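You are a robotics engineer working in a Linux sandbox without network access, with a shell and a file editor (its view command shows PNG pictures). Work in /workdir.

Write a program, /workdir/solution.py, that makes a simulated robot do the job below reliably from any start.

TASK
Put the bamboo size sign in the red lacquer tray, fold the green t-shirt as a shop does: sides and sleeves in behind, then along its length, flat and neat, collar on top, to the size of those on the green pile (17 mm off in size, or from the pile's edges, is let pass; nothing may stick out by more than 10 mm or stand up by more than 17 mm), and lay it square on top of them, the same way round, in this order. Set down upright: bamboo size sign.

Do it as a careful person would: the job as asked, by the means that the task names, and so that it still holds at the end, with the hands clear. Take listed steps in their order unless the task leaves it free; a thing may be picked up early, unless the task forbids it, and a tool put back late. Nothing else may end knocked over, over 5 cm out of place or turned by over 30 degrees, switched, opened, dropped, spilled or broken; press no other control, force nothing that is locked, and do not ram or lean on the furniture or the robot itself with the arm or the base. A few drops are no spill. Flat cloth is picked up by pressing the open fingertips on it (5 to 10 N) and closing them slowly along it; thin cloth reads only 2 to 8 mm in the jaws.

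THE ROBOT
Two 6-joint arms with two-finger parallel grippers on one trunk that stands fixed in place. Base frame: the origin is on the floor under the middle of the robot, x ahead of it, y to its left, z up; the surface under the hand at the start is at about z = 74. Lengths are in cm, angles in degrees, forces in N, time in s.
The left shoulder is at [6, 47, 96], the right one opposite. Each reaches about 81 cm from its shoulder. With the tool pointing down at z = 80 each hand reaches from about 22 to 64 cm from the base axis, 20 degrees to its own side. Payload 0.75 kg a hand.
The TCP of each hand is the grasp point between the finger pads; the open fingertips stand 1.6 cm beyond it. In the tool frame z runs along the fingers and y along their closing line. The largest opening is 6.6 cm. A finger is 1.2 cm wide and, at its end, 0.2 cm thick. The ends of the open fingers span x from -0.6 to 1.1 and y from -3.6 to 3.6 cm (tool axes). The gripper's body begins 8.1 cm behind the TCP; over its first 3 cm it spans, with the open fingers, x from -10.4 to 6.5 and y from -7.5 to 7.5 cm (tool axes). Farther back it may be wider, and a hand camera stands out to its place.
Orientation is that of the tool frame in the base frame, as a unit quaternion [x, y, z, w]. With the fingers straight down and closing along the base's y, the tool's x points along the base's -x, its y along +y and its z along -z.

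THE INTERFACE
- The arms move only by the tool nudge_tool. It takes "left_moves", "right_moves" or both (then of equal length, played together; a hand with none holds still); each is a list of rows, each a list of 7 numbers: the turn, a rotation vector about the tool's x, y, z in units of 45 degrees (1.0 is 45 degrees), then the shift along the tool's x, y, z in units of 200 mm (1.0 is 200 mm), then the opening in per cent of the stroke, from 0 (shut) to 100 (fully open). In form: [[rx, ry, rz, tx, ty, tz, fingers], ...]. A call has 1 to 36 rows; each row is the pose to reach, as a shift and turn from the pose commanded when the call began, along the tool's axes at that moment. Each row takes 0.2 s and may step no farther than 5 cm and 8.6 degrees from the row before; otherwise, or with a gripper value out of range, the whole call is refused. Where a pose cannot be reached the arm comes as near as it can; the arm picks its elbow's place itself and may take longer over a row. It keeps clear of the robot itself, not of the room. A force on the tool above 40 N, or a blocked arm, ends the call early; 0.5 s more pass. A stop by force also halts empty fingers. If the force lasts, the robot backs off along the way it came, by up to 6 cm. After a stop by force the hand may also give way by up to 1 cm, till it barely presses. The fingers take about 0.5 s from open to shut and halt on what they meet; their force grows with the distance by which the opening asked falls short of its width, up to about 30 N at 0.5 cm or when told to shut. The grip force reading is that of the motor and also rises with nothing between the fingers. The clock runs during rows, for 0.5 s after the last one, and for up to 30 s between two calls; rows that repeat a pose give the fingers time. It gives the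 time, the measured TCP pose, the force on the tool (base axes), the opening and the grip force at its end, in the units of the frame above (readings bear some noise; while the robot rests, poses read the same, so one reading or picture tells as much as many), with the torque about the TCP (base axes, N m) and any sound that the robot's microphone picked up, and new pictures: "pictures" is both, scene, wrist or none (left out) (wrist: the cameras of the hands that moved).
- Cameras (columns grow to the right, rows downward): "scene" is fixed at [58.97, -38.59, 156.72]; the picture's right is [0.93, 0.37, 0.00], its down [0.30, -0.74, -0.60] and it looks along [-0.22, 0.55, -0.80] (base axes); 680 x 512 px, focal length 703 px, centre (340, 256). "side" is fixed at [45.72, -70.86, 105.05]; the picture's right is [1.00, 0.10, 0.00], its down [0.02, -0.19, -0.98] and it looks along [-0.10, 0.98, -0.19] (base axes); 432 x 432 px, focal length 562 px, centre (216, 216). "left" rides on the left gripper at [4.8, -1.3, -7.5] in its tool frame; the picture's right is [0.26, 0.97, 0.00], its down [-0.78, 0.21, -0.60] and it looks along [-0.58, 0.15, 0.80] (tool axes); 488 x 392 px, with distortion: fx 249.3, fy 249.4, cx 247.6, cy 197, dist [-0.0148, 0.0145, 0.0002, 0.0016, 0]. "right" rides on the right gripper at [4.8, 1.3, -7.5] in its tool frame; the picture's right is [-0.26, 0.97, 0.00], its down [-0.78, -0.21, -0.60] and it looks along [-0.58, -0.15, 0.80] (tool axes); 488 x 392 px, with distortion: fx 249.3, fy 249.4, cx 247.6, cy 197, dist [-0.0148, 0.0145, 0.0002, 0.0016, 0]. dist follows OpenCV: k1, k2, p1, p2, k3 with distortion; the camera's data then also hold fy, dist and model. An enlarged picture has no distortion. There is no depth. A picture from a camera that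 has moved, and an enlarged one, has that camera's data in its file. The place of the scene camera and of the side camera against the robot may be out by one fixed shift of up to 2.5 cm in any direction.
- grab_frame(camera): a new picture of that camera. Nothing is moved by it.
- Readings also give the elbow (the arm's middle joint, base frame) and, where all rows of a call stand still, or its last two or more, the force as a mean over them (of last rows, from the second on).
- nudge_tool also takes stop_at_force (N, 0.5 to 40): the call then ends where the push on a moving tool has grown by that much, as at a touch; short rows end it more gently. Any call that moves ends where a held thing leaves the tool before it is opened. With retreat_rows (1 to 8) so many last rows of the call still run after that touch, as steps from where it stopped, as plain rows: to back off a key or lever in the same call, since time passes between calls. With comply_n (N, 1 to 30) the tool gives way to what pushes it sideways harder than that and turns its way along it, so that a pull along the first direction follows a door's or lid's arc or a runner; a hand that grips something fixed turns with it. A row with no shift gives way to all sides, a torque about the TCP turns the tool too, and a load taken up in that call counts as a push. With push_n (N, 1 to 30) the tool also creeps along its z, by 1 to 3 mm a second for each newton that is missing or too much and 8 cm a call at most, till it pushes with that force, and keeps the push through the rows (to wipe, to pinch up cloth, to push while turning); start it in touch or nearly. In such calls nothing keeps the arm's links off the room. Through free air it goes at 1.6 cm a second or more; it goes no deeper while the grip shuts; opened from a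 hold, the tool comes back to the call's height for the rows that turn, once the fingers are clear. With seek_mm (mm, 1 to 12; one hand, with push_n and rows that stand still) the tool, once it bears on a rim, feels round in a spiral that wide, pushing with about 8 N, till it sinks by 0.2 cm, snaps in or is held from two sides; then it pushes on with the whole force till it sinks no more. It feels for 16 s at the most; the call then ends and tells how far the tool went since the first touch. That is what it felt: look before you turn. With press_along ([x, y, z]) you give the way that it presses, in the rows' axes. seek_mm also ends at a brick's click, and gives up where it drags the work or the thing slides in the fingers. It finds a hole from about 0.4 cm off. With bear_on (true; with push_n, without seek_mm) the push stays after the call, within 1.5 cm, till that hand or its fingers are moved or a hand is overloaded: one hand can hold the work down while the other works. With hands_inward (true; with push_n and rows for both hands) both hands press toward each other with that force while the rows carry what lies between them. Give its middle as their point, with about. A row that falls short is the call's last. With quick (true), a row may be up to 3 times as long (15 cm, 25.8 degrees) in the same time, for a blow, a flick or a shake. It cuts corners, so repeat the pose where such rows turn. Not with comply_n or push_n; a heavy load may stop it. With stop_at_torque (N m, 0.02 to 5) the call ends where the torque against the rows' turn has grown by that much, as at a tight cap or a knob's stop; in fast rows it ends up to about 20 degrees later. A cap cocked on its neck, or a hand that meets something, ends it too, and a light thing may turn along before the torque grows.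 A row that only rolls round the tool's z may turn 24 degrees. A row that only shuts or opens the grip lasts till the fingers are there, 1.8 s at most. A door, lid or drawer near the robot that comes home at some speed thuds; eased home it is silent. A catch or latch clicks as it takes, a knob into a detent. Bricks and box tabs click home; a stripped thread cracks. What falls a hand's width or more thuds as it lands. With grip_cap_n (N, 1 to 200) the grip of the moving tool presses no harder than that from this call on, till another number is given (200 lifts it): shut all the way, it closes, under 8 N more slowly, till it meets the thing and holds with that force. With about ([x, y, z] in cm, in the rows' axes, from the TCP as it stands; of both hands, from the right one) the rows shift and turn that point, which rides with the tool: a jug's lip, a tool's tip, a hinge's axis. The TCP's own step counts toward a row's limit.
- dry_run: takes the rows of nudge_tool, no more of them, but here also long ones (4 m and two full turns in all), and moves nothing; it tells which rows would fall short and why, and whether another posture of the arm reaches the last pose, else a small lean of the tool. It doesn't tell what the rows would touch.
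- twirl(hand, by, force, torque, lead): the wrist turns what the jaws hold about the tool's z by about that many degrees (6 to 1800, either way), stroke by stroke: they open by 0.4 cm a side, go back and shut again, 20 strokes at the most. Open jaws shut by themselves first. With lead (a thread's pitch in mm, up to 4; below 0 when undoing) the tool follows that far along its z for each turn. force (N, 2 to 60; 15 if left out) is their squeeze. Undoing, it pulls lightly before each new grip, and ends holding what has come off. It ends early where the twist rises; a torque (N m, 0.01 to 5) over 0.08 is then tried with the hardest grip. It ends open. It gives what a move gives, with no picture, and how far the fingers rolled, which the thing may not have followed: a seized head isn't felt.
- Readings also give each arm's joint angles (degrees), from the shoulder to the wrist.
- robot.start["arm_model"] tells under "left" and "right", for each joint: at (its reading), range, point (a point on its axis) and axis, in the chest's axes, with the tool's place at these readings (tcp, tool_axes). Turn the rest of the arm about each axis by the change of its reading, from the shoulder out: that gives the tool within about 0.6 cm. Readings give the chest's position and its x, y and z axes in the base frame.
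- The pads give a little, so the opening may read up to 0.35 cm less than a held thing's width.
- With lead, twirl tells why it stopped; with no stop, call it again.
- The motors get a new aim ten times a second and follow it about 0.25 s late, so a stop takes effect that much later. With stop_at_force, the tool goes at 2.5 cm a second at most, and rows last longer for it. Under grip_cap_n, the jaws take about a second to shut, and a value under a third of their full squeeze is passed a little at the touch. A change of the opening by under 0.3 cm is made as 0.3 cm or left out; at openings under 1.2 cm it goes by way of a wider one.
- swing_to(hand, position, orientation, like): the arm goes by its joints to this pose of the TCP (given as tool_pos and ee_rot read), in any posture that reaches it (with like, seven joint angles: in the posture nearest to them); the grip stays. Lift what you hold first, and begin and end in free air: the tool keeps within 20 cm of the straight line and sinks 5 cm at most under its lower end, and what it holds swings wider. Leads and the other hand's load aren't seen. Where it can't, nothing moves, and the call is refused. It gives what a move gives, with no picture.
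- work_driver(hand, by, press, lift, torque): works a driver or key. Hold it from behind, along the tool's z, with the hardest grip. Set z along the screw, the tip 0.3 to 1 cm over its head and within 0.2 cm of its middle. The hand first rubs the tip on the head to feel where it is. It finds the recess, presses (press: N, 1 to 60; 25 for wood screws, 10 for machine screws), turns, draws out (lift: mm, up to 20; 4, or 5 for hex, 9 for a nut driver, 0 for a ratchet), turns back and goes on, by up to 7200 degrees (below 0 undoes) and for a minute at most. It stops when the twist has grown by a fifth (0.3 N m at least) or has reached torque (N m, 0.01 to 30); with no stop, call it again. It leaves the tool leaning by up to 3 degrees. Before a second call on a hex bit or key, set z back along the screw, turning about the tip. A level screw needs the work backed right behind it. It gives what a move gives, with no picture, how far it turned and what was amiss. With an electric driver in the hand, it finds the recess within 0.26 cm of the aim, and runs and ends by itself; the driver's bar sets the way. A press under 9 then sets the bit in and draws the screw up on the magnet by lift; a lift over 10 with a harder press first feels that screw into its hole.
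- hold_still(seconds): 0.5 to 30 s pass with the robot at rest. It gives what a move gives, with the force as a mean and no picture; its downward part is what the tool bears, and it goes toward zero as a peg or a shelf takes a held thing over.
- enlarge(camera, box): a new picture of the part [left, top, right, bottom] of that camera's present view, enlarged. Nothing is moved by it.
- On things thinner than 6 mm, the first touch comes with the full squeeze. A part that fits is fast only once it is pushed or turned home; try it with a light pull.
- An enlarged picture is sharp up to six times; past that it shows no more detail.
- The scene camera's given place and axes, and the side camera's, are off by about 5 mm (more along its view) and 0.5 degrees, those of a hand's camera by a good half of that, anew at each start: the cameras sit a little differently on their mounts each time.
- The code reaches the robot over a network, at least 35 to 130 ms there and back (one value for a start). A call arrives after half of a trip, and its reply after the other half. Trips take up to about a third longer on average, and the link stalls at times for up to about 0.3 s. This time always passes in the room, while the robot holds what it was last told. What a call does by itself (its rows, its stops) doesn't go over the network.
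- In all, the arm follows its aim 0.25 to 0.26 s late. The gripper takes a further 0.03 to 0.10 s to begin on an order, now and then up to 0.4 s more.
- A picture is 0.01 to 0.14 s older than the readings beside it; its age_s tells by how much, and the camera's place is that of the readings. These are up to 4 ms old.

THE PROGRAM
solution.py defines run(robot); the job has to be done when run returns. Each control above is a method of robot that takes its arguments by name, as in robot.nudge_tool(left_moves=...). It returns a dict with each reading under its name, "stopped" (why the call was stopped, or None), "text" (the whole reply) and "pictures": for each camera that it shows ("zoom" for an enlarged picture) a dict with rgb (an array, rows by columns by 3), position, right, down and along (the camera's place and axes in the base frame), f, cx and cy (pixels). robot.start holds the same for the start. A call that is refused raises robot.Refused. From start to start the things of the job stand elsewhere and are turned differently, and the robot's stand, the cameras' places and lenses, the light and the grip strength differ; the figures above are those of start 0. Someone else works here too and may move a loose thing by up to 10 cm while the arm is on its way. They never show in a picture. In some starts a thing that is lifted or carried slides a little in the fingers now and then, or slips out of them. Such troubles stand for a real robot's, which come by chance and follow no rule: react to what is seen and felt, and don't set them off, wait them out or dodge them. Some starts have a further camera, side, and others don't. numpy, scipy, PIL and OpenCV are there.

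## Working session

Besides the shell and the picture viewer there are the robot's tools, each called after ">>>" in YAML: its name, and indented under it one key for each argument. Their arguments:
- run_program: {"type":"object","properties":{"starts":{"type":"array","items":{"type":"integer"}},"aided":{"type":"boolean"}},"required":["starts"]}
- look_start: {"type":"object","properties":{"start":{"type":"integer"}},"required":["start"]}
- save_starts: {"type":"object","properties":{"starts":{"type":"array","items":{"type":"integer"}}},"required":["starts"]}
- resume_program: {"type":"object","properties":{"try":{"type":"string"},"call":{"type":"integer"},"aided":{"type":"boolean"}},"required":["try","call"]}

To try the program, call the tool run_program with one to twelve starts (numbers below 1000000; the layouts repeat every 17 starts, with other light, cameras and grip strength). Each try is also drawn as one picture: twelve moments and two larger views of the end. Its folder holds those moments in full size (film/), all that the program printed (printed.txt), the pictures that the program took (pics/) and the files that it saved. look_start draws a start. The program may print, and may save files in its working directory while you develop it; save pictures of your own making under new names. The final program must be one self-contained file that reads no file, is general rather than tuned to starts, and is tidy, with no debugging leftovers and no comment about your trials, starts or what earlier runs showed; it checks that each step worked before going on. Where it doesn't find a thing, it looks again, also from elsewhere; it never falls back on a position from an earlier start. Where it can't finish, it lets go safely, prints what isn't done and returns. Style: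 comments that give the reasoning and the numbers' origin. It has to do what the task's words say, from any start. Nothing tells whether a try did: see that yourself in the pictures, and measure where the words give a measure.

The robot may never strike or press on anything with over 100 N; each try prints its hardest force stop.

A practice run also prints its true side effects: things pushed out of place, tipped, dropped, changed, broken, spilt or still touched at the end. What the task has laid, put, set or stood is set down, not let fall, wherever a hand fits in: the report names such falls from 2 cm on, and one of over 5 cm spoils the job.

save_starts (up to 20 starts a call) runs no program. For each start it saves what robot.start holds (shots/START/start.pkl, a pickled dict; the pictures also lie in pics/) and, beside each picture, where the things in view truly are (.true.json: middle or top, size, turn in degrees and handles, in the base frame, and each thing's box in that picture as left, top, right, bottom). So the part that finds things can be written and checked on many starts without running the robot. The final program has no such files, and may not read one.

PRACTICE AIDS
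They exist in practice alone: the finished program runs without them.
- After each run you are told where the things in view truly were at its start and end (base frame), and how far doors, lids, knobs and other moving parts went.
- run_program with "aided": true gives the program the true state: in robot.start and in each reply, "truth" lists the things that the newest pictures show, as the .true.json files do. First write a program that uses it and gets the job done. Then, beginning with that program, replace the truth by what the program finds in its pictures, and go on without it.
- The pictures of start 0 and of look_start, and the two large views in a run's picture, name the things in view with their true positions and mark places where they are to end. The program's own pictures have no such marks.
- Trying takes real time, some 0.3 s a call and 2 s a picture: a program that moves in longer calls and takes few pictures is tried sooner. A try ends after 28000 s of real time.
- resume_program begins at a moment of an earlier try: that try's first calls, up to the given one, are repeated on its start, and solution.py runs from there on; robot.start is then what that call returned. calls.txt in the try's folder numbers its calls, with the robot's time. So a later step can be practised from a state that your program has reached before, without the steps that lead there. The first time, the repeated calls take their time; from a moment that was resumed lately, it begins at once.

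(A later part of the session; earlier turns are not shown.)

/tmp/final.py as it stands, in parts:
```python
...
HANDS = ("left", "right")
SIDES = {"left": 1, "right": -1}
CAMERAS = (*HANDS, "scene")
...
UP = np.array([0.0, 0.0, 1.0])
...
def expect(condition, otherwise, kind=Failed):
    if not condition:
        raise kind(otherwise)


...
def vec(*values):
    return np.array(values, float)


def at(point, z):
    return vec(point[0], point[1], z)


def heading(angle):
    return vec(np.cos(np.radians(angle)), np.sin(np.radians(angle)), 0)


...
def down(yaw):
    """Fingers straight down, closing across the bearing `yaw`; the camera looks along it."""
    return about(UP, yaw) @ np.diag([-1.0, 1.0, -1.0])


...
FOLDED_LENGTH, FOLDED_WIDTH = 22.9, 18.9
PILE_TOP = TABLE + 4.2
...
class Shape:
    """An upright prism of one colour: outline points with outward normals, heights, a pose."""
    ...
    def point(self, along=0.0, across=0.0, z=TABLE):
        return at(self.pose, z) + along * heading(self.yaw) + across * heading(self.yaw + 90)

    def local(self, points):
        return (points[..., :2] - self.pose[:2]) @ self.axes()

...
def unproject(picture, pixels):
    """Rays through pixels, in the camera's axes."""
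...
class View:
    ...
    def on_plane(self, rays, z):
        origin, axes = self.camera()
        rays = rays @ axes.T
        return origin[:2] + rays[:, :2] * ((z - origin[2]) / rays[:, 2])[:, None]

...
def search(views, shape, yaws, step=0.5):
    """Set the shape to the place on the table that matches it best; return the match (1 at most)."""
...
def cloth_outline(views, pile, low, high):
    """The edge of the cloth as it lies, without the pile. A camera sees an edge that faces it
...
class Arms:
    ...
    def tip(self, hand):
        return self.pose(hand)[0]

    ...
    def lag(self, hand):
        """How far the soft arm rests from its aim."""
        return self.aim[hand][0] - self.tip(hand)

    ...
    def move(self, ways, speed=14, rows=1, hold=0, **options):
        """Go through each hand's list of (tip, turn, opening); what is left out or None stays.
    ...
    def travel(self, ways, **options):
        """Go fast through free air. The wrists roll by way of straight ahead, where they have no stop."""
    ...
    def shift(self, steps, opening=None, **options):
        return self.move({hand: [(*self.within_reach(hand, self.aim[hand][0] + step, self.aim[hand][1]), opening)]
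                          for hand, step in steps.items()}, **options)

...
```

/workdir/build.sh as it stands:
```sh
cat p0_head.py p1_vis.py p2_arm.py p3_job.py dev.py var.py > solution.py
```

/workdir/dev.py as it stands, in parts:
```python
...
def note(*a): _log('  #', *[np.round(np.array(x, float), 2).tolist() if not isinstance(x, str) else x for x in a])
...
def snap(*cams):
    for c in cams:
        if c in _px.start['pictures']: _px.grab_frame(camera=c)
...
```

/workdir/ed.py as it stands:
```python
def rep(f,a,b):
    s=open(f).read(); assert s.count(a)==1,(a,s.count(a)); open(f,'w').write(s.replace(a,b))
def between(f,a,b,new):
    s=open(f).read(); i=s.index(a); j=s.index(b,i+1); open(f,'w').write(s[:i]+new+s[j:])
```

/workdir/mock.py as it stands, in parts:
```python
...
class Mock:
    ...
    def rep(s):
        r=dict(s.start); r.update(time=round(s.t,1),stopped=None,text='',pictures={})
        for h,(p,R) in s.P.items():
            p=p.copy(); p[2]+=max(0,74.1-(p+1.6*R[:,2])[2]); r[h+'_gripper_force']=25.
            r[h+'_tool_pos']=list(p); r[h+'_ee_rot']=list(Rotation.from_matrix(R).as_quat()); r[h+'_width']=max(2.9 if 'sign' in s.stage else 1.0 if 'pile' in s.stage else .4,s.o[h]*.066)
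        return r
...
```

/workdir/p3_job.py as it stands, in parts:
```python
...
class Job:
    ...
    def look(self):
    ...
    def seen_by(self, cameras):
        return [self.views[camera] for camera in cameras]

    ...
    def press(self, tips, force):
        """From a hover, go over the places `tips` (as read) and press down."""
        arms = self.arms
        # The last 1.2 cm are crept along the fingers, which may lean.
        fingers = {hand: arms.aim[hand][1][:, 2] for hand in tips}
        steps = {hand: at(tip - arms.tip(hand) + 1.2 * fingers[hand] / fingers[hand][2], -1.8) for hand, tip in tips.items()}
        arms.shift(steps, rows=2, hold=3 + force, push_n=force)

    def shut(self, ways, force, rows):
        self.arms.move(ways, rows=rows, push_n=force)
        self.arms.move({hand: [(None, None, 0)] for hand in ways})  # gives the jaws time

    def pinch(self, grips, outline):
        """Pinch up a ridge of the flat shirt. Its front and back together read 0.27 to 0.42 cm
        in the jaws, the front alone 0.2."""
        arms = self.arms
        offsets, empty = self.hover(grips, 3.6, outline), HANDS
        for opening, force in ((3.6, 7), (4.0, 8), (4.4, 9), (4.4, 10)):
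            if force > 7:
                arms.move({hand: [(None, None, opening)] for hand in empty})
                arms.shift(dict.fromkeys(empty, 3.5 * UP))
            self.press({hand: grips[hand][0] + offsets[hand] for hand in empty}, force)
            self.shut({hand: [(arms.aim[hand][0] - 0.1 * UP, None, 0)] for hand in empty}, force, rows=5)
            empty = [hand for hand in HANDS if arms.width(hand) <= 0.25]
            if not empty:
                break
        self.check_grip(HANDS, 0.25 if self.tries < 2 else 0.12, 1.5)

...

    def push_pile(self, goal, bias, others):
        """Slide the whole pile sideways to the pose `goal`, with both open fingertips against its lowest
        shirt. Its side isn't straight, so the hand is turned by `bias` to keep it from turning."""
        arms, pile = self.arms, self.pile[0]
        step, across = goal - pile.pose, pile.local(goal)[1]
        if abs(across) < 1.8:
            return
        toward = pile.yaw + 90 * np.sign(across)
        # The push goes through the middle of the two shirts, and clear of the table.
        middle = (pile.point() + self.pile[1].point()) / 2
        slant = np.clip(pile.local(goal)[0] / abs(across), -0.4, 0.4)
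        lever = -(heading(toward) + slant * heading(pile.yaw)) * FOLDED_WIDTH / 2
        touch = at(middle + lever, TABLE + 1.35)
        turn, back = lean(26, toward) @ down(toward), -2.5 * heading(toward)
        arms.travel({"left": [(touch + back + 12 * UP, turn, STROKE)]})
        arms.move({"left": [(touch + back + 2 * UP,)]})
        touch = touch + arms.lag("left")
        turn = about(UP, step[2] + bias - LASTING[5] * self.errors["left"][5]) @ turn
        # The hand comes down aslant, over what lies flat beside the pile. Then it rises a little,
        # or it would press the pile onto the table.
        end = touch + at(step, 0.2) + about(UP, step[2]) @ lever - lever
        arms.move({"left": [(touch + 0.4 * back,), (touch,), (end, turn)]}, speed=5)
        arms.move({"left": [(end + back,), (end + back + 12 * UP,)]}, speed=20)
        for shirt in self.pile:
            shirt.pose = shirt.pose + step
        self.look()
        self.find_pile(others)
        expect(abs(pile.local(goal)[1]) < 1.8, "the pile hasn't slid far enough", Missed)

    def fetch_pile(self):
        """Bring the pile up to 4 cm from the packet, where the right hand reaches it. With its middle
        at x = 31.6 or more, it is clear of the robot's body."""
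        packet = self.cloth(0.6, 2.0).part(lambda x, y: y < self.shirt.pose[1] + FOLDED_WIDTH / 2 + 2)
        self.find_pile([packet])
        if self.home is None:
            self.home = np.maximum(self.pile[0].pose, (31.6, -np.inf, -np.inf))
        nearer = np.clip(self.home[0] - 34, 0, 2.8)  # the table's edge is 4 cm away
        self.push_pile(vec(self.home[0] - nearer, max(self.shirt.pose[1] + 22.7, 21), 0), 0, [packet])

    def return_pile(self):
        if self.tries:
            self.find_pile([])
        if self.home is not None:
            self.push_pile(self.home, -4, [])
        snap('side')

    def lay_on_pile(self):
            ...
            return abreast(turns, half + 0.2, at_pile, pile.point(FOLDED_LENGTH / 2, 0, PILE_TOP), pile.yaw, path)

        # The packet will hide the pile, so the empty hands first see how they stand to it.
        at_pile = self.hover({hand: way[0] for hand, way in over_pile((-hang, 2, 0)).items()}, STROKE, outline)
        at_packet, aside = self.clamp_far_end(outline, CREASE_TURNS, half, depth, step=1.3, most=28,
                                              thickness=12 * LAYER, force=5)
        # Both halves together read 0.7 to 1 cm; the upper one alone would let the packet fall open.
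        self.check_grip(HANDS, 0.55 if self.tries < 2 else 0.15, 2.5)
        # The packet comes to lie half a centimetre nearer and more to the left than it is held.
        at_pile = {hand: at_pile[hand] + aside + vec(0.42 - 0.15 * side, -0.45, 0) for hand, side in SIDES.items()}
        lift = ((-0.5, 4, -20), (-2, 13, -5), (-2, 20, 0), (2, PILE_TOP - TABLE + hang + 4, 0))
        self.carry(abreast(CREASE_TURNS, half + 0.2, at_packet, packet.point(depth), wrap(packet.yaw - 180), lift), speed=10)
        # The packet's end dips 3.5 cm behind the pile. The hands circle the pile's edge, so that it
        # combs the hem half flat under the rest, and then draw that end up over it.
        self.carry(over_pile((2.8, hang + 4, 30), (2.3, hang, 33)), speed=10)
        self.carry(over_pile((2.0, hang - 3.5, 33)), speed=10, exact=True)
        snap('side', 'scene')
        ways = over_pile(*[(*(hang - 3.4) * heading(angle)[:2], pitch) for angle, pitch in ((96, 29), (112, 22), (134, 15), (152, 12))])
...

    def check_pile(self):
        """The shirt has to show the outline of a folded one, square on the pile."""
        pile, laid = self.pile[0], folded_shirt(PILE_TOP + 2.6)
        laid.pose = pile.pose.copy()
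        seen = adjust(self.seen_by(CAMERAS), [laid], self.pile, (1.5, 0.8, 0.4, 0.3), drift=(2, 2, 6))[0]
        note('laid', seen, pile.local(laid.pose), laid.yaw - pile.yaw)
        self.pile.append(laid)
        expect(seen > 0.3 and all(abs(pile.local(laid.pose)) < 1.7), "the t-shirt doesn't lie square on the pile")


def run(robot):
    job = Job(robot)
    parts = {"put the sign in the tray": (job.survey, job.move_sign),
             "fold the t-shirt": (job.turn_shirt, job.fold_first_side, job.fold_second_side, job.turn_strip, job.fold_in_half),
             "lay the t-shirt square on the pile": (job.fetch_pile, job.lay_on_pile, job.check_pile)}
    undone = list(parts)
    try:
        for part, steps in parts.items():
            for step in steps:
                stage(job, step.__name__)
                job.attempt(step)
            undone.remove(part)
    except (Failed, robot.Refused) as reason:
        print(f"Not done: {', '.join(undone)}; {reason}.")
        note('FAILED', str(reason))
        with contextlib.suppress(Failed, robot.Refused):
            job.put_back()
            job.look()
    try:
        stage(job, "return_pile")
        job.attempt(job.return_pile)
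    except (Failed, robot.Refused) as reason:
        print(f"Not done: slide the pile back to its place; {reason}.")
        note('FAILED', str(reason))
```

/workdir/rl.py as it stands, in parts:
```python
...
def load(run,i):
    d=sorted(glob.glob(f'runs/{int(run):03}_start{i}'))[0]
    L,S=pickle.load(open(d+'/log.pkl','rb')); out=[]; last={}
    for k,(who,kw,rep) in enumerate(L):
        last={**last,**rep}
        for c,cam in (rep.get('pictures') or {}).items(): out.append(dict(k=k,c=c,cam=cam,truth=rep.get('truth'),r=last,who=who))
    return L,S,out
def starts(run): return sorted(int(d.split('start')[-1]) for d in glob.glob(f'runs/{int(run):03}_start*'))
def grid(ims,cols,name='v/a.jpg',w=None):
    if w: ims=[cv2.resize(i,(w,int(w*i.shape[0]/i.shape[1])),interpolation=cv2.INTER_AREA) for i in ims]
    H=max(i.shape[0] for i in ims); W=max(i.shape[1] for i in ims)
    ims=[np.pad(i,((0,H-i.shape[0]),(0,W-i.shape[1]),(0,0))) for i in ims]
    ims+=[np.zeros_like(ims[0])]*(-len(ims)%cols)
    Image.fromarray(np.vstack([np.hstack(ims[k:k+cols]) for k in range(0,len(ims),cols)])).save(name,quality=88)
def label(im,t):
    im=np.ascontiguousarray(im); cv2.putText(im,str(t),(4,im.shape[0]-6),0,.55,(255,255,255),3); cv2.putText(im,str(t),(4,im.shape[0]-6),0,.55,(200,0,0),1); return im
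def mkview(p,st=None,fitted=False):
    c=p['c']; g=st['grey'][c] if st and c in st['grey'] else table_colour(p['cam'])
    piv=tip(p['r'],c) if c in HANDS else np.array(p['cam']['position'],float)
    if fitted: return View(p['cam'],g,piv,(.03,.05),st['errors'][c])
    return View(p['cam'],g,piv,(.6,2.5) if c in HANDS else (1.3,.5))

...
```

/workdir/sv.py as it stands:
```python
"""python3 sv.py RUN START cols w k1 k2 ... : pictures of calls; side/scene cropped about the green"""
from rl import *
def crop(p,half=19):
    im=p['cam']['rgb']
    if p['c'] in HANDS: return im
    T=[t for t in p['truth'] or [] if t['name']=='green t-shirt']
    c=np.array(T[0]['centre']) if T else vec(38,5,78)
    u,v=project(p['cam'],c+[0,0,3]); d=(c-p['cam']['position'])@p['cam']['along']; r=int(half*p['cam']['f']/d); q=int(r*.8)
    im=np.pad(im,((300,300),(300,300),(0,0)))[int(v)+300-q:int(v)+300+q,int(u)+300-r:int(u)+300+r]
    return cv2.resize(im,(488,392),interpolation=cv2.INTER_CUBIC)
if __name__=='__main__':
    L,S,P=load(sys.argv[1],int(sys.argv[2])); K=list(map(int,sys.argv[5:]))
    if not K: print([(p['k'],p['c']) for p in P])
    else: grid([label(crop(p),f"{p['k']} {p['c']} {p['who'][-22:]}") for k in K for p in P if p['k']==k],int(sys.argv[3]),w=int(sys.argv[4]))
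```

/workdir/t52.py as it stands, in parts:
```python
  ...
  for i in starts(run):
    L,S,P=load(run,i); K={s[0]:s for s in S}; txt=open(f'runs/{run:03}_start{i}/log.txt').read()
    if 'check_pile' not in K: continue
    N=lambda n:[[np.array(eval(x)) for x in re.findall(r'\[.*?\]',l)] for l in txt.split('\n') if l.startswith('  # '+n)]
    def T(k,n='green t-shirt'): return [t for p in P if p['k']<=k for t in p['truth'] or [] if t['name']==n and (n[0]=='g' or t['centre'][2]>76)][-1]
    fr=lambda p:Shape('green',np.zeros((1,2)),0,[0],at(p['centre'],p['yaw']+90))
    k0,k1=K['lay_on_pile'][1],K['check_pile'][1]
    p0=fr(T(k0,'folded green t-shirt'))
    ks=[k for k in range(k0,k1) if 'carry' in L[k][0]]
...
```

```bash
cd /workdir && cat > t53.py <<'EOF'
from rl import *
import re
np.set_printoptions(suppress=True,linewidth=250,precision=1)
R=[]; ims=[]
for run in map(int,sys.argv[1].split(',')):
  for i in starts(run):
    L,S,P=load(run,i); K={s[0]:s for s in S}; txt=open(f'runs/{run:03}_start{i}/log.txt').read()
    if 'check_pile' not in K: continue
    N=lambda n:[[np.array(eval(x)) for x in re.findall(r'\[.*?\]|-?[\d.]+',l)] for l in txt.split('\n') if l.startswith('  # '+n)]
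    def T(k,n='green t-shirt'): return [t for p in P if p['k']<=k for t in p['truth'] or [] if t['name']==n and (n[0]=='g' or t['centre'][2]>76)][-1]
    fr=lambda p:Shape('green',np.zeros((1,2)),0,[0],at(p['centre'],p['yaw']+90))
    k1=K['check_pile'][1]; st=K['check_pile'][2]
    p0=fr(T(k1,'folded green t-shirt')); pe=Shape('green',np.zeros((1,2)),0,[0],st['poses'][3])
    t=T(k1); c=p0.local(np.array(t['corners'])); FL,NL,NR,FR=c[np.argsort(np.arctan2(*(c-c.mean(0)).T[::-1])%(2*np.pi))]
    V={c:mkview([p for p in P if p['k']<=k1 and p['c']==c][-1],st,True) for c in CAMERAS}
    o=cloth_outline([V['left']],[],PILE_TOP+1,PILE_TOP+1.8); a,b=pe.local(o.points).T
    m=(a>3)&(a<10)&(abs(b)<15); yl=np.percentile(b[m&(b>0)],85); yr=np.percentile(b[m&(b<0)],15)
    o2=cloth_outline([V['right']],[],PILE_TOP+1,PILE_TOP+1.8); a2,b2=pe.local(o2.points).T
    m=(a2>3)&(a2<10)&(abs(b2)<17); yl2=np.percentile(b2[m&(b2>0)],85)
    v=V['left']; hole=v.masks['green']&(v.strength['green']<-0.03); hole=cv2.morphologyEx(hole.astype(np.uint8),cv2.MORPH_OPEN,np.ones((9,9)))
    px=np.argwhere(hole)[:,::-1]; q=pe.local(v.on_plane(unproject(v.picture,px),PILE_TOP+2.8)); q=np.median(q[np.hypot(*q.T)<9],0)
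    ld=N('laid')[-1]
    R.append([i,FL[1],yl,yl2,FR[1],yr,(FL[1]+FR[1])/2,(yl+yr)/2,q[1],ld[1][1]+9*np.radians(ld[2]),p0.local(vec(*t['neck']))[1],p0.local(pe.point(9))[1]])
R=np.array(R); names='start FL yl yl2 FR yr fy ym print laid neck perr'.split(); print(' '+' '.join(n.rjust(5) for n in names)); print(R)
def reg(y,*x):
    X=np.c_[R[:,[names.index(k) for k in x]],np.ones(len(R))]; Y=R[:,names.index(y)]; c=np.linalg.lstsq(X,Y,rcond=None)[0]; print(y,x,c.round(2).tolist(),Y.std().round(2),'->',(Y-X@c).std().round(2))
reg('FL','yl');reg('FL','yl2');reg('FR','yr')
for k in ('ym','print','laid'): reg('fy',k)
reg('fy','yl','yr'); reg('fy','yl','yl2','yr'); reg('fy','ym','print'); reg('fy','ym','perr')
EOF
python3 t53.py 21,22
```

```text
 start    FL    yl   yl2    FR    yr    fy    ym print  laid  neck  perr
[[612.    9.2   9.9  10.4  -9.1  -9.5   0.1   0.2   0.2   0.1  -0.8   0.2]
 [614.    8.9  10.   10.4  -8.5 -10.    0.2  -0.   -0.1  -0.2  -0.7   0.2]
 [616.    9.1   9.8  10.6  -9.8 -10.3  -0.3  -0.3  -0.1  -0.2  -1.7   0.1]
 [617.    8.9   9.7   9.9  -9.3 -10.3  -0.2  -0.3   0.2  -1.4  -1.4  -0. ]
 [619.    9.6  10.5   9.3  -9.1  -9.6   0.3   0.4   1.5  -0.5   1.   -0.4]
 [620.    7.6   9.8   8.5 -10.3 -10.5  -1.4  -0.3  -1.3  -1.6  -3.2   0.4]
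 [622.    7.2   9.6   9.  -10.5 -10.1  -1.7  -0.2  -0.3  -1.5  -2.5   0.2]
 [624.   10.9  11.4  10.7  -7.9  -8.8   1.5   1.3   1.    0.9   0.1   0.2]
 [625.    9.    9.6   9.   -9.8 -10.   -0.4  -0.2  -0.1  -0.7  -1.9   0.7]
 [626.    8.2   9.7   9.4  -9.4  -9.6  -0.6   0.    0.6  -0.7  -0.8   0. ]
 [627.    8.8  10.   10.1 -10.3 -10.3  -0.8  -0.2   0.3  -1.3  -1.4  -0.6]
 [628.    8.    9.7   8.   -9.7 -10.5  -0.8  -0.4   0.6  -1.4  -1.    0.1]
 [714.   11.1  10.9  11.6  -8.   -8.7   1.6   1.1   0.9   0.4   0.2  -0.1]
 [715.   10.2  10.7  11.1  -7.8  -8.8   1.2   0.9   1.2   0.4   0.3  -0.5]
 [718.    9.7  10.9  12.7  -8.4  -9.3   0.7   0.8   0.6  -0.1   0.6  -0.3]
 [720.   12.1  12.5  10.   -7.5  -9.1   2.3   1.7   2.    0.5   2.4   0.2]
 [722.    6.6  10.    8.  -11.1 -11.3  -2.2  -0.6  -1.6  -2.1  -4.4   0.2]
 [723.    9.4   9.7   9.6  -6.5  -8.4   1.4   0.7   0.5   0.5   0.4   0.2]
 [726.   10.4  10.6   8.9  -6.7  -8.1   1.8   1.3   0.7   0.4   0.9   0.2]
 [727.    6.9   9.7   7.9  -9.9  -9.9  -1.5  -0.1  -1.1  -1.2  -2.8  -0. ]
 [729.   10.6  10.3  11.9  -8.3  -8.9   1.2   0.7   1.    0.2   0.7  -0. ]
 [730.   10.3  10.7   9.3  -8.3  -9.1   1.    0.8   1.2  -0.1   0.7  -0.2]]
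FL ('yl',) [1.55, -6.64] 1.39 -> 0.84
FL ('yl2',) [0.71, 2.27] 1.39 -> 1.07
FR ('yr',) [1.43, 4.83] 1.21 -> 0.45
fy ('ym',) [1.75, -0.43] 1.23 -> 0.45
fy ('print',) [1.16, -0.27] 1.23 -> 0.69
fy ('laid',) [1.36, 0.74] 1.23 -> 0.47
fy ('yl', 'yr') [0.62, 1.1, 4.34] 1.23 -> 0.42
fy ('yl', 'yl2', 'yr') [0.56, 0.14, 1.02, 2.84] 1.23 -> 0.39
fy ('ym', 'print') [1.36, 0.37, -0.44] 1.23 -> 0.4
fy ('ym', 'perr') [1.76, 0.11, -0.44] 1.23 -> 0.45
```

```bash
cd /workdir && python3 - <<'EOF'
from sv import *
ims=[]
for i in (720,722,727,730,714,726):
    L,S,P=load(22,i); K={s[0]:s for s in S}
    ks=[k for k in range(K['lay_on_pile'][1],K['check_pile'][1]) if 'carry' in L[k][0]]
    p=[p for p in P if p['k']<=K['lay_on_pile'][1] and p['c']=='right'][-1]; ims.append(label(crop(p,15),f"{i} {p['c']} {p['k']}"))
    p=[p for p in P if ks[2]<p['k']<=ks[2]+2 and p['c']=='scene'][-1]; ims.append(label(crop(p,16),f"{i} {p['c']} {p['k']}"))
grid(ims,4,w=400)
EOF
```

```text
(no output)
```

View /workdir/v/a.jpg

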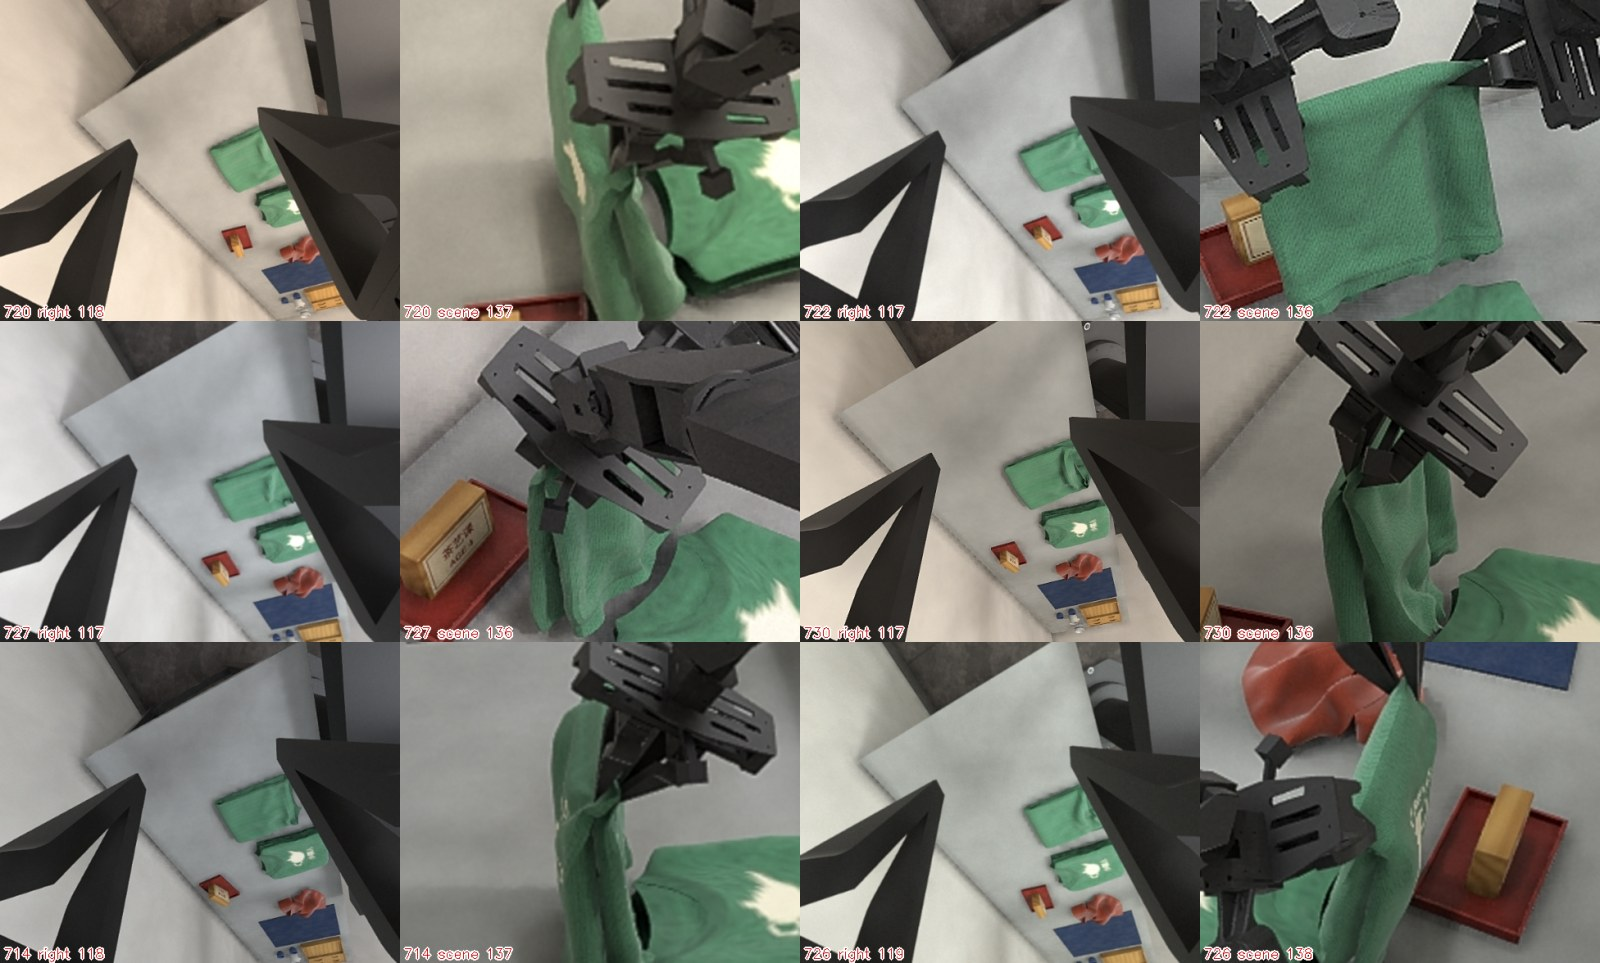

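```bash
cd /workdir && cat > t54.py <<'EOF'
import re,glob
for d in sorted(glob.glob('runs/02*_start*')+glob.glob('runs/019_*')):
    txt=open(d+'/log.txt').read(); o=[]
    for st in ('fold_second_side','fold_in_half','lay_on_pile'):
        m=re.search(r'== '+st+r'(.*?)\n== ',txt,re.S)
        if not m: continue
        ls=m[1].split('\n'); sh=[l for l in ls if 'clamp.shut' in l]; ca=[l for l in ls if 'carry' in l]
        if not sh or not ca: continue
        f=lambda l:re.findall(r'w=([\d.]+) g=(\d+)',l)
        o.append(' '.join(f"{w}{'*' if int(g)<12 else ''}" for w,g in f(sh[-1])).ljust(11)+'>'+' '.join(str(min(float(f(l)[j][0]) for l in ca)) for j in (0,1)).ljust(10)+('R' if len(sh)>2 else ' '))
    print(d[5:8],d[14:],' | '.join(o))
EOF
python3 t54.py; grep -A22 '== fetch_pile' runs/022_start727/log.txt | cut -c1-200 | head -14;  grep -A22 '== return_pile' runs/022_start727/log.txt | cut -c1-200; grep -h '# pile' runs/022_start7{14,20,22,26,30}/log.txt
```

```text
019 408 0.21 0.21  >0.18 0.21   | 0.32 0.69* >0.3 0.62    | 0.76 0.87  >0.69 0.69  
019 409 0.22 0.22  >0.19 0.2    | 0.29 0.31  >0.29 0.29   | 0.85 0.7   >0.77 0.66  
019 410 0.24 0.22  >0.23 0.22   | 0.36 0.74* >0.34 0.35   | 0.77* 0.81 >0.73 0.75  
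019 411 0.23 0.23  >0.23 0.21   | 0.51* 0.35 >0.46 0.35   | 0.74 0.81  >0.67 0.78  
019 412 0.19 0.19  >0.19 0.19   | 0.62* 0.56*>0.31 0.37   | 0.9 0.81   >0.78 0.74  
019 413 0.23 0.2   >0.23 0.2    | 0.62* 0.59*>0.35 0.35   | 0.78 0.82  >0.7 0.7    
019 416 0.64* 0.22 >0.24 0.22   | 0.34 0.29  >0.29 0.29   | 0.8 0.95   >0.71 0.76  
019 418 0.24 0.22  >0.22 0.21   | 0.58* 0.35 >0.35 0.34   | 0.78 0.76  >0.72 0.7   
019 420 0.24 0.24  >0.24 0.2    | 0.32 0.84* >0.32 0.4    | 0.8 0.84   >0.72 0.72  
019 422 0.29* 0.21 >0.26 0.21   | 0.62* 0.62*>0.57 0.34   | 0.83 0.78  >0.75 0.7   
019 423 0.22 0.22  >0.22 0.22   | 0.54 0.4   >0.43 0.4    | 0.94 0.94  >0.79 0.79  
019 424 0.23 0.19  >0.23 0.19   | 0.38 0.27  >0.34 0.27   | 0.68 0.72  >0.68 0.72  
020 511 0.21 0.21  >0.19 0.21   | 0.29 0.3   >0.29 0.3    | 0.77 0.78  >0.74 0.74  
020 512 0.21 0.21  >0.19 0.21   | 0.32 0.78* >0.29 0.27   | 0.71 0.84  >0.67 0.73  
020 513 0.21 0.22  >0.2 0.22    | 0.36 0.27  >0.34 0.27   | 0.78 0.78  >0.73 0.69  
020 514 0.22 0.19  >0.22 0.19   | 0.7* 0.8*  >0.35 0.45   | 0.77* 0.77 >0.7 0.7    
020 516 0.26 0.23  >0.23 0.23   | 0.69* 0.36 >0.66 0.36   | 0.82 0.86  >0.69 0.73  
020 517 0.49* 0.19 >0.23 0.19   | 0.8* 0.3   >0.72 0.3    | 0.8 0.87   >0.72 0.72  
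020 518 0.24 0.24  >0.24 0.22   | 0.31 0.32  >0.31 0.32   | 0.82 0.88  >0.75 0.77  
020 519 0.24 0.21  >0.21 0.21   | 0.72* 0.66*>0.3 0.57    | 0.81 0.81  >0.69 0.69  
020 520 0.25 0.21  >0.23 0.21   | 0.86* 0.32 >0.78 0.32   | 0.82 0.76  >0.71 0.67  
020 521 0.22 0.22  >0.18 0.22   | 0.4 0.32   >0.36 0.32   | 0.83 0.76  >0.68 0.68  
020 522 0.22 0.18  >0.22 0.18   | 0.33 0.48  >0.33 0.44   | 0.78 0.89  >0.7 0.74   
020 526 0.41* 0.2  >0.2 0.2     | 0.63* 0.32 >0.4 0.32    | 0.87 0.86  >0.72 0.79  
021 612 0.21 0.23  >0.16 0.23   | 0.33 0.65* >0.32 0.3    | 0.76 0.93  >0.7 0.73   
021 614 0.38* 0.19 >0.35 0.19   | 0.32 0.7*  >0.32 0.29   | 0.8 0.8    >0.74 0.7   
021 616 0.2 0.24   >0.16 0.2    | 0.72* 0.36 >0.36 0.36   | 0.84 0.84  >0.76 0.72  
021 617 0.23 0.2   >0.23 0.2    | 0.31 0.45  >0.29 0.41   | 0.77 0.85  >0.7 0.76   
021 619 0.17 0.2   >0.17 0.2    | 0.37 0.61* >0.34 0.37   | 0.75 0.85  >0.71 0.78  
021 620 0.23 0.23  >0.21 0.21   | 0.29 0.34  >0.27 0.32   | 0.73 0.99  >0.67 0.82  
021 622 0.2 0.23   >0.18 0.23   | 0.73* 0.62*>0.68 0.37   | 0.88 0.79  >0.74 0.66  
021 624 0.22 0.22  >0.19 0.22   | 0.42* 0.35 >0.38 0.32   | 0.77 0.8*  >0.67 0.74  
021 625 0.21 0.21  >0.19 0.19   | 0.78* 0.72*>0.4 0.68    | 0.74 0.93  >0.72 0.74  
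021 626 0.19 0.22  >0.18 0.22   | 0.29 0.35  >0.29 0.34   | 0.75 0.75  >0.7 0.7    
021 627 0.22 0.22  >0.2 0.22    | 0.59* 0.31 >0.34 0.31   | 0.81 0.84  >0.7 0.73   
021 628 0.25 0.19  >0.22 0.19   | 0.37 0.31  >0.34 0.31   | 0.71 0.81  >0.65 0.71  
022 714 0.17 0.21  >0.17 0.21   | 0.28 0.7*  >0.28 0.32   | 0.77 0.77  >0.7 0.66   
022 715 0.24 0.19  >0.22 0.19   | 0.35 0.35  >0.35 0.3    | 0.86 0.78  >0.73 0.7   
022 717 
022 718 0.21 0.21  >0.18 0.18   | 0.31 0.34  >0.29 0.34   | 0.75 0.78  >0.7 0.7    
022 720 0.2 0.2    >0.18 0.2    | 0.29 0.34  >0.29 0.34   | 0.86 0.86  >0.74 0.72  
022 722 0.38* 0.19 >0.22 0.19   | 0.3 0.3    >0.3 0.27    | 0.76 0.89  >0.7 0.73   
022 723 0.24 0.2   >0.2 0.2     | 0.34 0.31  >0.34 0.31   | 0.85 0.85  >0.75 0.71  
022 724 
022 726 0.25 0.21  >0.23 0.21   | 0.36 0.8*  >0.36 0.72   | 0.84 0.82  >0.78 0.74  
022 727 0.22 0.22  >0.22 0.22   | 0.29 0.32  >0.29 0.32   | 0.83 0.83  >0.76 0.76  
022 729 0.18 0.22  >0.18 0.22   | 0.72* 0.83*>0.32 0.32   | 0.79 0.97  >0.68 0.76  
022 730 0.25 0.22  >0.25 0.22   | 0.45 0.36  >0.42 0.36   | 0.73 0.9   >0.67 0.78  
== fetch_pile (after call 110) cpu=3.4
  # pile [0.84, 0.42, 0.88] [33.9, 31.22, -0.37] [35.14, 30.48, -0.22]
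[111] fetch_pile.push_pile.travel t=142.7 | l [35.0, 41.7, 87.2] F=[1, 0, 2] w=6.59 g=0
[112] attempt.fetch_pile.push_pile t=144.2 | l [35.3, 41.7, 77.0] F=[1, -1, 2] w=6.59 g=0
[113] attempt.fetch_pile.push_pile t=147.6 | l [34.0, 30.5, 75.3] F=[-4, 2, 2] w=6.59 g=0
[114] attempt.fetch_pile.push_pile t=149.0 | l [33.6, 32.7, 86.6] F=[-1, 0, -3] w=6.59 g=0
[115] push_pile.look.travel t=150.8 | l [30.8, 38.2, 114.9] F=[-3, 3, -6] w=6.59 g=0 | r [40.4, -36.5, 112.7] F=[1, 1, -2] w=6.59 g=0
  # pile [0.82, 0.58, 0.89] [33.85, 21.89, 0.24] [35.18, 21.05, 0.81]
== lay_on_pile (after call 118) cpu=3.6
  # packet [49.56, -2.95, 178.44] [8.6, 8.23] [8.59, 8.49] [-0.16, 0.16] [21.13, -1.0]
  # length [22.89, 23.13]
[119] lay_on_pile.hover.travel t=153.5 | l [27.1, 28.5, 89.3] F=[1, -1, 2] w=6.59 g=0 | r [26.1, 14.5, 88.7] F=[-6, -12, 0] w=6.59 g=0
[120] attempt.lay_on_pile.hover t=154.9 | l [27.2, 28.3, 82.1] F=[0, 0, 3] w=6.59 g=0 | r [26.6, 15.1, 82.3] F=[1, 3, 2] w=6.59 g=0
  # hand error left [0.56, 0.06, 0.47, -1.32, -1.97, 3.0] [0.34] 516.0
== return_pile (after call 162) cpu=4.6
[163] return_pile.push_pile.travel t=201.6 | l [34.8, 9.2, 87.4] F=[-6, 9, 0] w=6.59 g=0
[164] attempt.return_pile.push_pile t=203.0 | l [35.1, 8.7, 77.8] F=[0, -2, 2] w=6.59 g=0
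[165] attempt.return_pile.push_pile t=206.8 | l [33.9, 21.2, 74.8] F=[4, -7, -3] w=6.59 g=0
[166] attempt.return_pile.push_pile t=208.2 | l [34.0, 19.3, 86.2] F=[-1, 0, -3] w=6.59 g=0
[167] push_pile.look.travel t=211.2 | l [30.8, 38.3, 116.0] F=[-3, 1, -5] w=6.59 g=0 | r [39.9, -36.8, 113.1] F=[4, 1, 1] w=6.59 g=0
  # pile [0.31, 0.39, 0.63] [33.57, 29.37, -1.95] [35.35, 29.25, 0.01] [34.58, 29.55, -5.3]
  # MISSED the pile hasn't slid far enough
[171] attempt.look.travel t=213.2 | l [30.8, 38.3, 116.0] F=[-3, 1, -5] w=6.59 g=0 | r [39.9, -36.8, 113.1] F=[4, 0, 1] w=6.59 g=0
  # pile [0.31, 0.4, 0.63] [33.56, 29.36, -2.24] [35.4, 29.28, -0.04] [34.63, 29.56, -5.27]
[175] return_pile.push_pile.travel t=216.3 | l [33.0, 17.0, 87.5] F=[-4, 6, 0] w=6.59 g=0
[176] attempt.return_pile.push_pile t=217.7 | l [33.2, 16.5, 77.8] F=[1, 0, 2] w=6.59 g=0
[177] attempt.return_pile.push_pile t=219.9 | l [33.1, 21.8, 74.7] F=[3, -6, -5] w=6.59 g=0
[178] attempt.return_pile.push_pile t=221.3 | l [32.9, 20.0, 86.4] F=[1, 1, -3] w=6.59 g=0
[179] push_pile.look.travel t=224.3 | l [30.7, 38.2, 116.0] F=[-4, 1, -6] w=6.59 g=0 | r [39.9, -36.8, 113.2] F=[2, 1, 0] w=6.59 g=0
  # pile [0.26, 0.38, 0.66] [33.62, 29.9, -2.16] [35.41, 29.82, 0.03] [34.69, 30.11, -4.83]
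  # pile [0.85, 0.5, 1.0] [33.69, 31.59, 3.03] [35.02, 31.31, 1.61]
  # pile [0.86, 0.62, 0.98] [33.68, 21.4, -1.8] [35.0, 20.71, -1.59]
  # pile [0.46, 0.43, 0.83] [33.4, 31.78, 1.36] [35.6, 31.16, 1.57] [34.77, 31.63, 0.79]
  # pile [0.85, 0.51, 0.94] [34.28, 32.69, 5.18] [35.55, 32.12, 4.05]
  # pile [0.84, 0.57, 0.94] [34.02, 21.87, -2.14] [35.48, 21.35, -1.12]
  # pile [0.41, 0.31, 0.57] [34.12, 34.14, 7.08] [36.84, 32.02, 10.98] [36.45, 33.05, 8.54]
  # pile [0.68, 0.44, 1.0] [29.66, 32.97, -0.53] [30.8, 32.54, -2.01]
  # pile [0.72, 0.49, 0.99] [31.01, 23.12, 1.02] [32.11, 22.6, 2.04]
  # pile [0.38, 0.4, 0.62] [32.86, 32.26, -3.78] [33.44, 32.01, -5.16] [31.74, 31.06, -5.29]
  # pile [0.91, 0.59, 0.93] [38.59, 30.81, -0.62] [39.67, 30.29, -4.3]
  # pile [0.9, 0.61, 0.95] [37.68, 22.54, 1.41] [38.91, 22.36, -1.02]
  # pile [0.1, 0.5, 0.92] [38.16, 30.81, 3.81] [39.25, 30.41, -1.72] [37.98, 31.13, 4.0]
  # pile [0.86, 0.5, 0.94] [38.72, 31.32, -3.28] [40.27, 30.78, -4.51]
  # pile [0.86, 0.62, 0.94] [36.7, 21.07, -4.83] [38.36, 20.42, -4.74]
  # pile [0.46, 0.42, 0.77] [39.69, 30.99, -9.3] [40.2, 30.2, -9.58] [37.55, 31.2, -8.53]
```

```bash
cd /workdir && cat > e14.py <<'EOF'
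from ed import *
f='p3_job.py'
between(f,'''        for opening, force in ((3.6, 7), (4.0, 8)''','''            empty = [hand for hand in HANDS''','''        # Each further try is wider and harder, and on fresh cloth a little along the ridge.
        for opening, force, aside in ((3.6, 7, 0), (4.0, 8, -1.3), (4.4, 9, 1), (4.4, 10, -2.4)):
            if aside:
                arms.shift(dict.fromkeys(empty, -2.3 * UP))
                arms.move({hand: [(None, None, opening)] for hand in empty})
                arms.shift(dict.fromkeys(empty, 3.8 * UP))
            self.press({hand: grips[hand][0] + offsets[hand] + aside * grips[hand][1][:, 0] for hand in empty}, force)
            self.shut({hand: [(arms.aim[hand][0] - 0.1 * UP, None, 0)] for hand in empty}, force, rows=5)
            # The table's friction can halt the jaws early, so they are read once they are off it.
            arms.shift(dict.fromkeys(empty, 2.5 * UP), hold=2)
''')
rep(f,'''        # The packet comes to lie half a centimetre nearer and more to the left than it is held.
        at_pile = {hand: at_pile[hand] + aside + vec(0.42 - 0.15 * side, -0.45, 0) for hand, side in SIDES.items()}''',
'''        # The packet comes to lie half a centimetre more to the left than it is held.
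        at_pile = {hand: at_pile[hand] + aside + vec(0.1, -0.45, 0) for hand in HANDS}''')
rep(f,'def push_pile(self, goal, bias, others):','def push_pile(self, goal, within, bias, others):')
rep(f,'if abs(across) < 1.8:','if abs(across) < within:')
rep(f,'expect(abs(pile.local(goal)[1]) < 1.8, ','expect(abs(pile.local(goal)[1]) < within, ')
rep(f,'21), 0), 0, [packet])','21), 0), 1.8, 0, [packet])')
rep(f,'self.push_pile(self.home, -4, [])','self.push_pile(self.home, 2.8, -4, [])')
rep(f,'''    def check_pile(self):''','''    def shoulders(self):
        """The outline's left and right side at the shoulders, from the pile's middle line."""
        outline = cloth_outline(self.seen_by(["left"]), [], PILE_TOP + 1, PILE_TOP + 1.8)
        along, across = self.pile[0].local(outline.points).T
        across = across[(abs(along - 6.5) < 3.5) & (abs(across) < FOLDED_WIDTH)]
        expect(len(across) > 10, "the t-shirt is not in sight", Missed)
        return np.percentile(across, (93, 7))

    def square_up(self):
        """The collar end may have swung aside as it was laid. Slide it back with the fingertips."""

    def check_pile(self):''')
rep(f,'job.lay_on_pile, job.check_pile','job.lay_on_pile, job.square_up, job.check_pile')
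EOF
python3 e14.py
cat > var.py <<'EOF'
STOP_AT = None
def _drag(self, off, step):
    arms, pile = self.arms, self.pile[0]
    way = np.sign(step) * heading(pile.yaw + 90)
    if P['m'] == 'push':
        edge = off - np.sign(step) * 9.6
        touch = pile.point(4, edge - 2 * np.sign(step), PILE_TOP + 0.6)
        arms.travel({"left": [(touch + 9 * UP, down(pile.yaw - 90), 5)]})
        arms.move({"left": [(touch + 2 * UP,)]})
        touch = touch + arms.lag("left")
        arms.move({"left": [(touch,), (touch + (2.4 + abs(step)) * way,)]}, speed=4)
        snap('left', 'scene')
        arms.shift({"left": -2.5 * way}); arms.shift({"left": 7 * UP})
    else:
        touch = pile.point(P['along'], off, PILE_TOP + 3) + P['lead'] * way
        arms.travel({"left": [(touch + 9 * UP, down(pile.yaw + P['yaw']), P['open'])]})
        arms.move({"left": [(touch + 1.5 * UP,)]})
        arms.shift({"left": at(touch - arms.tip("left"), -2.5)}, rows=3, hold=5, push_n=P['force'])
        a = arms.tip("left"); snap('scene')
        arms.shift({"left": (abs(step) + 0.5) * way}, rows=6, hold=1, push_n=P['force'])
        note('dragged', [step], pile.local(arms.tip("left")) - pile.local(a), [a[2] - PILE_TOP, arms.tip("left")[2] - PILE_TOP])
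        snap('left', 'scene')
        arms.shift({"left": vec(0.7, 0, 7) - 0.5 * way}, speed=8)
    self.look()
def _square(self):
    sign = P['sign']
    for n in range(3):
        s = self.shoulders(); off = 1.75 * s.mean() - 0.4
        step = -0.9 * off if abs(off) > 0.8 else sign * 2
        note('square', s, [off, step])
        if n and abs(off) <= 0.8 and (n == 2 or forced): return
        forced = abs(off) <= 0.8
        _drag(self, off, step)
    note('square', self.shoulders(), [0, 0])
Job.square_up = _square
_A = dict(m='drag', along=5, lead=4, yaw=-90, open=0, force=3)
_B = dict(m='drag', along=4.5, lead=4, yaw=-90, open=4, force=3)
_C = dict(m='drag', along=4.5, lead=1.5, yaw=0, open=6.6, force=3)
_D = dict(m='push')
VARIANTS = {s: dict(v, sign=g) for s, v, g in ((717, _A, 1), (724, _A, -1), (720, _A, 1), (818, dict(_A, force=1), -1), (722, _B, 1), (821, _B, -1), (823, _B, 1),
                                               (827, _C, 1), (830, _C, -1), (832, dict(_C, force=1), 1), (816, _D, 1), (819, _D, -1), (0, _A, 1), (8, _C, 1), (10, _D, 1))}
EOF
sh build.sh; cat mock.py | head -120
```

```text
"""stand-in with drawn pictures: catches exceptions, refused rows, joint limits and near collisions before a slow real run"""
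import os,sys,numpy as np,cv2,kin,itertools
from c2 import *
def box(x,y,z,n=(3,3,2)): return np.array(list(itertools.product(*[np.linspace(*r,k) for r,k in zip((x,y,z),n)])))
BODY=np.vstack([box((-2.5,2.5),(-7.5,7.5),(-11.1,-8.1),(3,7,2)),box((3.5,6.5),(-2.3,2.3),(-9.5,-7)),box((-10.4,-3),(-2.5,2.5),(-14,-8.1),(4,3,3)),box((-3.5,3.5),(-3,3),(-21,-11),(3,3,4))])
class Mock:
    class Refused(Exception): pass
    def __init__(s,i):
        s.start=start(i); s.t=0; s.o={h:100 for h in HANDS}; s.T=true_shapes(truth(i)); s.stage=''; s.worst={}
        s.P={h:(np.array(s.start[h+'_tool_pos'],float),Rotation.from_quat(s.start[h+'_ee_rot']).as_matrix()) for h in HANDS}; s.P0=dict(s.P)
        s.J={h:kin.joints(h,*s.P[h]) for h in HANDS}; s.wall=round((s.T[1].pose[0]-33.3)/5)*5+72.5
        s.fing={h:cv2.morphologyEx((s.start['pictures'][h]['rgb'].max(2)<70).astype(np.uint8),cv2.MORPH_OPEN,np.ones((7,7)))>0 for h in HANDS}
        for h in HANDS: s.fing[h][:100]=0
    def rep(s):
        r=dict(s.start); r.update(time=round(s.t,1),stopped=None,text='',pictures={})
        for h,(p,R) in s.P.items():
            p=p.copy(); p[2]+=max(0,74.1-(p+1.6*R[:,2])[2]); r[h+'_gripper_force']=25.
            r[h+'_tool_pos']=list(p); r[h+'_ee_rot']=list(Rotation.from_matrix(R).as_quat()); r[h+'_width']=max(2.9 if 'sign' in s.stage else 1.0 if 'pile' in s.stage else .4,s.o[h]*.066)
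        return r
    def low(s,k,v):
        k=(s.stage,k); s.worst[k]=min(s.worst.get(k,1e9),v)
        if os.environ.get('K')==' '.join(k) and v<2.5: print(k[1],round(v,1),*[((p+1.6*R[:,2]).round(1).tolist(),R[:,2].round(2).tolist()) for p,R in s.P.values()])
    def check(s,hands):
        B={h:s.P[h][0]+BODY@s.P[h][1].T+UP*max(0,74-(s.P[h][0]+1.6*s.P[h][1][:,2])[2]) for h in HANDS}
        s.low('hands',cKDTree(B['left']).query(B['right'])[0].min()-1)
        for h in hands:
            p,R=s.P[h]; j=kin.joints(h,p,R); alt=j+[0,0,0,180,-2*j[4],180]
            C=[s.J[h]+wrap(x-s.J[h]) for x in (j,alt)]; j=min(C,key=lambda x:abs(x-s.J[h]).sum())
            os.environ.get('J')==s.stage+h[0] and print(j.round(),(p+1.6*R[:,2]).round(1),R[:,2].round(2)); s.low(h[0]+' jump',(45-abs(j-s.J[h]).max())/5); s.J[h]=j
            s.low(h[0]+' j4',(175-abs(j[3]))/4); s.low(h[0]+' j6',(175-abs(j[5]))/4); s.low(h[0]+' j5',min(126-j[4],j[4]+105)/2); s.low(h[0]+' sing',abs(j[4])/5)
            s.low(h[0]+' reach',G['spare_reach'](h,p+1.6*R[:,2],R)+1.2)
            b=B[h]; s.low(h[0]+' table',b[:,2].min()-74); s.low(h[0]+' wall',s.wall-b[:,0].max()); s.low(h[0]+' platform',np.maximum(b[:,0]-17.5,b[:,2]-83.3).min())
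            for n,t,d,z in (('pile',s.T[1],(12,10.5),78.2),('sign',s.T[4],(4.5,1.5),s.T[4].levels[-1])):
                s.low(h[0]+' '+n,np.maximum((abs(t.local(b))-d).max(1),b[:,2]-z).min())
    def nudge_tool(s,left_moves=None,right_moves=None,quick=False,**kw):
        k=3 if quick else 1; M={h:m for h,m in (('left',left_moves),('right',right_moves)) if m is not None}; P0=dict(s.P)
        n,=set(map(len,M.values())); assert 1<=n<=36
        for i in range(n):
            for h in M:
                m=np.array(M[h][i]); p0,R0=P0[h]; p=p0+R0@m[3:6]*20; R=R0@Rotation.from_rotvec(m[:3]*np.pi/4).as_matrix()
                assert np.linalg.norm(p-s.P[h][0])<=5*k and np.degrees(Rotation.from_matrix(R.T@s.P[h][1]).magnitude())<=8.6*k,'row too long'
                s.P[h]=(p,R); s.o[h]=m[6]
            s.check(M)
        if 'push_n' in kw and 'sign' not in s.stage:
            for h in M:
                p,R=s.P[h]; s.P[h]=(p+R[:,2]*((81 if s.stage in('lay_on_pile','check_pile') and p[1]>12 else 74.1)-.11*kw['push_n']-(p+1.6*R[:,2])[2])/R[2,2],R)
        s.t+=.2*n+.6; return s.rep()
    def grab_frame(s,camera):
        pic=dict(s.start['pictures'][camera])
        if camera in HANDS:
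            M=s.P[camera][1]@s.P0[camera][1].T; pic['position']=s.P[camera][0]+M@(pic['position']-s.P0[camera][0])
            for k in('right','down','along'): pic[k]=M@pic[k]
        im=np.full_like(pic['rgb'],160); A=np.column_stack([pic[k] for k in('right','down','along')])
        for t in (s.T[3],s.T[2],s.T[1],s.T[0],s.T[4]):
            for z in np.linspace(t.levels[0],t.levels[-1],12):
                d=(np.column_stack([t.points@t.axes().T+t.pose[:2],np.full(len(t.points),z)])-pic['position'])@A; d=d[d[:,2]>1]
                if len(d)>2: cv2.fillPoly(im,[np.int32((d[:,:2]/d[:,2:]*pic['f']+[pic['cx']-.5,pic['cy']-.5])*8)],{'green':(75,130,90),'red':(130,50,45),'wood':(190,150,90)}[t.colour],shift=3)
        if camera in HANDS: im[s.fing[camera]]=35
        pic['rgb']=im; r=s.rep(); r['pictures']={camera:pic}; return r
    def hold_still(s,seconds): s.t+=seconds; return s.rep()
    def swing_to(s,hand,position,orientation,like=None): s.P[hand]=(np.array(position),Rotation.from_quat(orientation).as_matrix()); s.t+=1; return s.rep()
    def advance(s,job):
        T=s.T; pile=T[1]
        def cut(lo,hi,pose): T[0]=Shape.polygon('green',[p for k,p in enumerate([(a,np.clip(b,lo,hi)) for a,b in flat_shirt().points[::3]]) ] and dedupe([(a,np.clip(b,lo,hi)) for a,b in flat_shirt().points[::3]]),[74.4]); T[0].pose=vec(*pose)
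        if s.moved<3: return
        if s.stage=='move_sign': T[4]=sign_shape(74.5); T[4].pose=T[3].pose
        if s.stage=='turn_shirt': T[0].pose=vec(job.middle,-30.5,88)
        if s.stage=='fold_first_side': cut(-9.4,30,(55.8,-29,93))
        if s.stage=='fold_second_side': cut(-9.4,9.4,(55.8,-29,93))
        if s.stage=='turn_strip': cut(-9.4,9.4,(55,-1.5,181))
        if s.stage=='fold_in_half': T[0]=folded_shirt(76.6); T[0].pose=at(job.shirt.point(11),job.shirt.yaw)+[.5,.5,2]
        if s.stage in('fetch_pile','return_pile'): T[1].pose[:]=job.pile[0].pose; T[2].pose[:]=job.pile[1].pose
        if s.stage=='lay_on_pile': T[0]=folded_shirt(80.8); T[0].pose=pile.pose
def dedupe(P): return [p for p,q in zip(P,[(1e9,1e9)]+P) if np.hypot(p[0]-q[0],p[1]-q[1])>.01]
if __name__=='__main__':
  for i in map(int,sys.argv[2:]):
    G={}; exec(compile(open('solution.py').read(),'solution.py','exec'),G); G['startno']=lambda:i; G['STOP_AT']=None; m=Mock(i%17); m.moved=0
    if sys.argv[1]=='q': G['_log']=lambda *a: sys.exit(a[0][-700:]) if 'Traceback' in str(a[0]) else None
    st,lk,nt=G['stage'],G['Job'].look,m.nudge_tool
    def stage(job,name): m.stage=name; m.moved=0; st(job,name)
    def look(job,*a,**k): m.advance(job); return lk(job,*a,**k)
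    def nudge(**k): m.moved+=1; return nt(**k)
    G['stage']=stage; G['Job'].look=look; m.nudge_tool=nudge
    G['run'](m); print(i,'sim time',round(m.t),{' '.join(k):round(float(v),1) for k,v in m.worst.items() if v<1.8})
```

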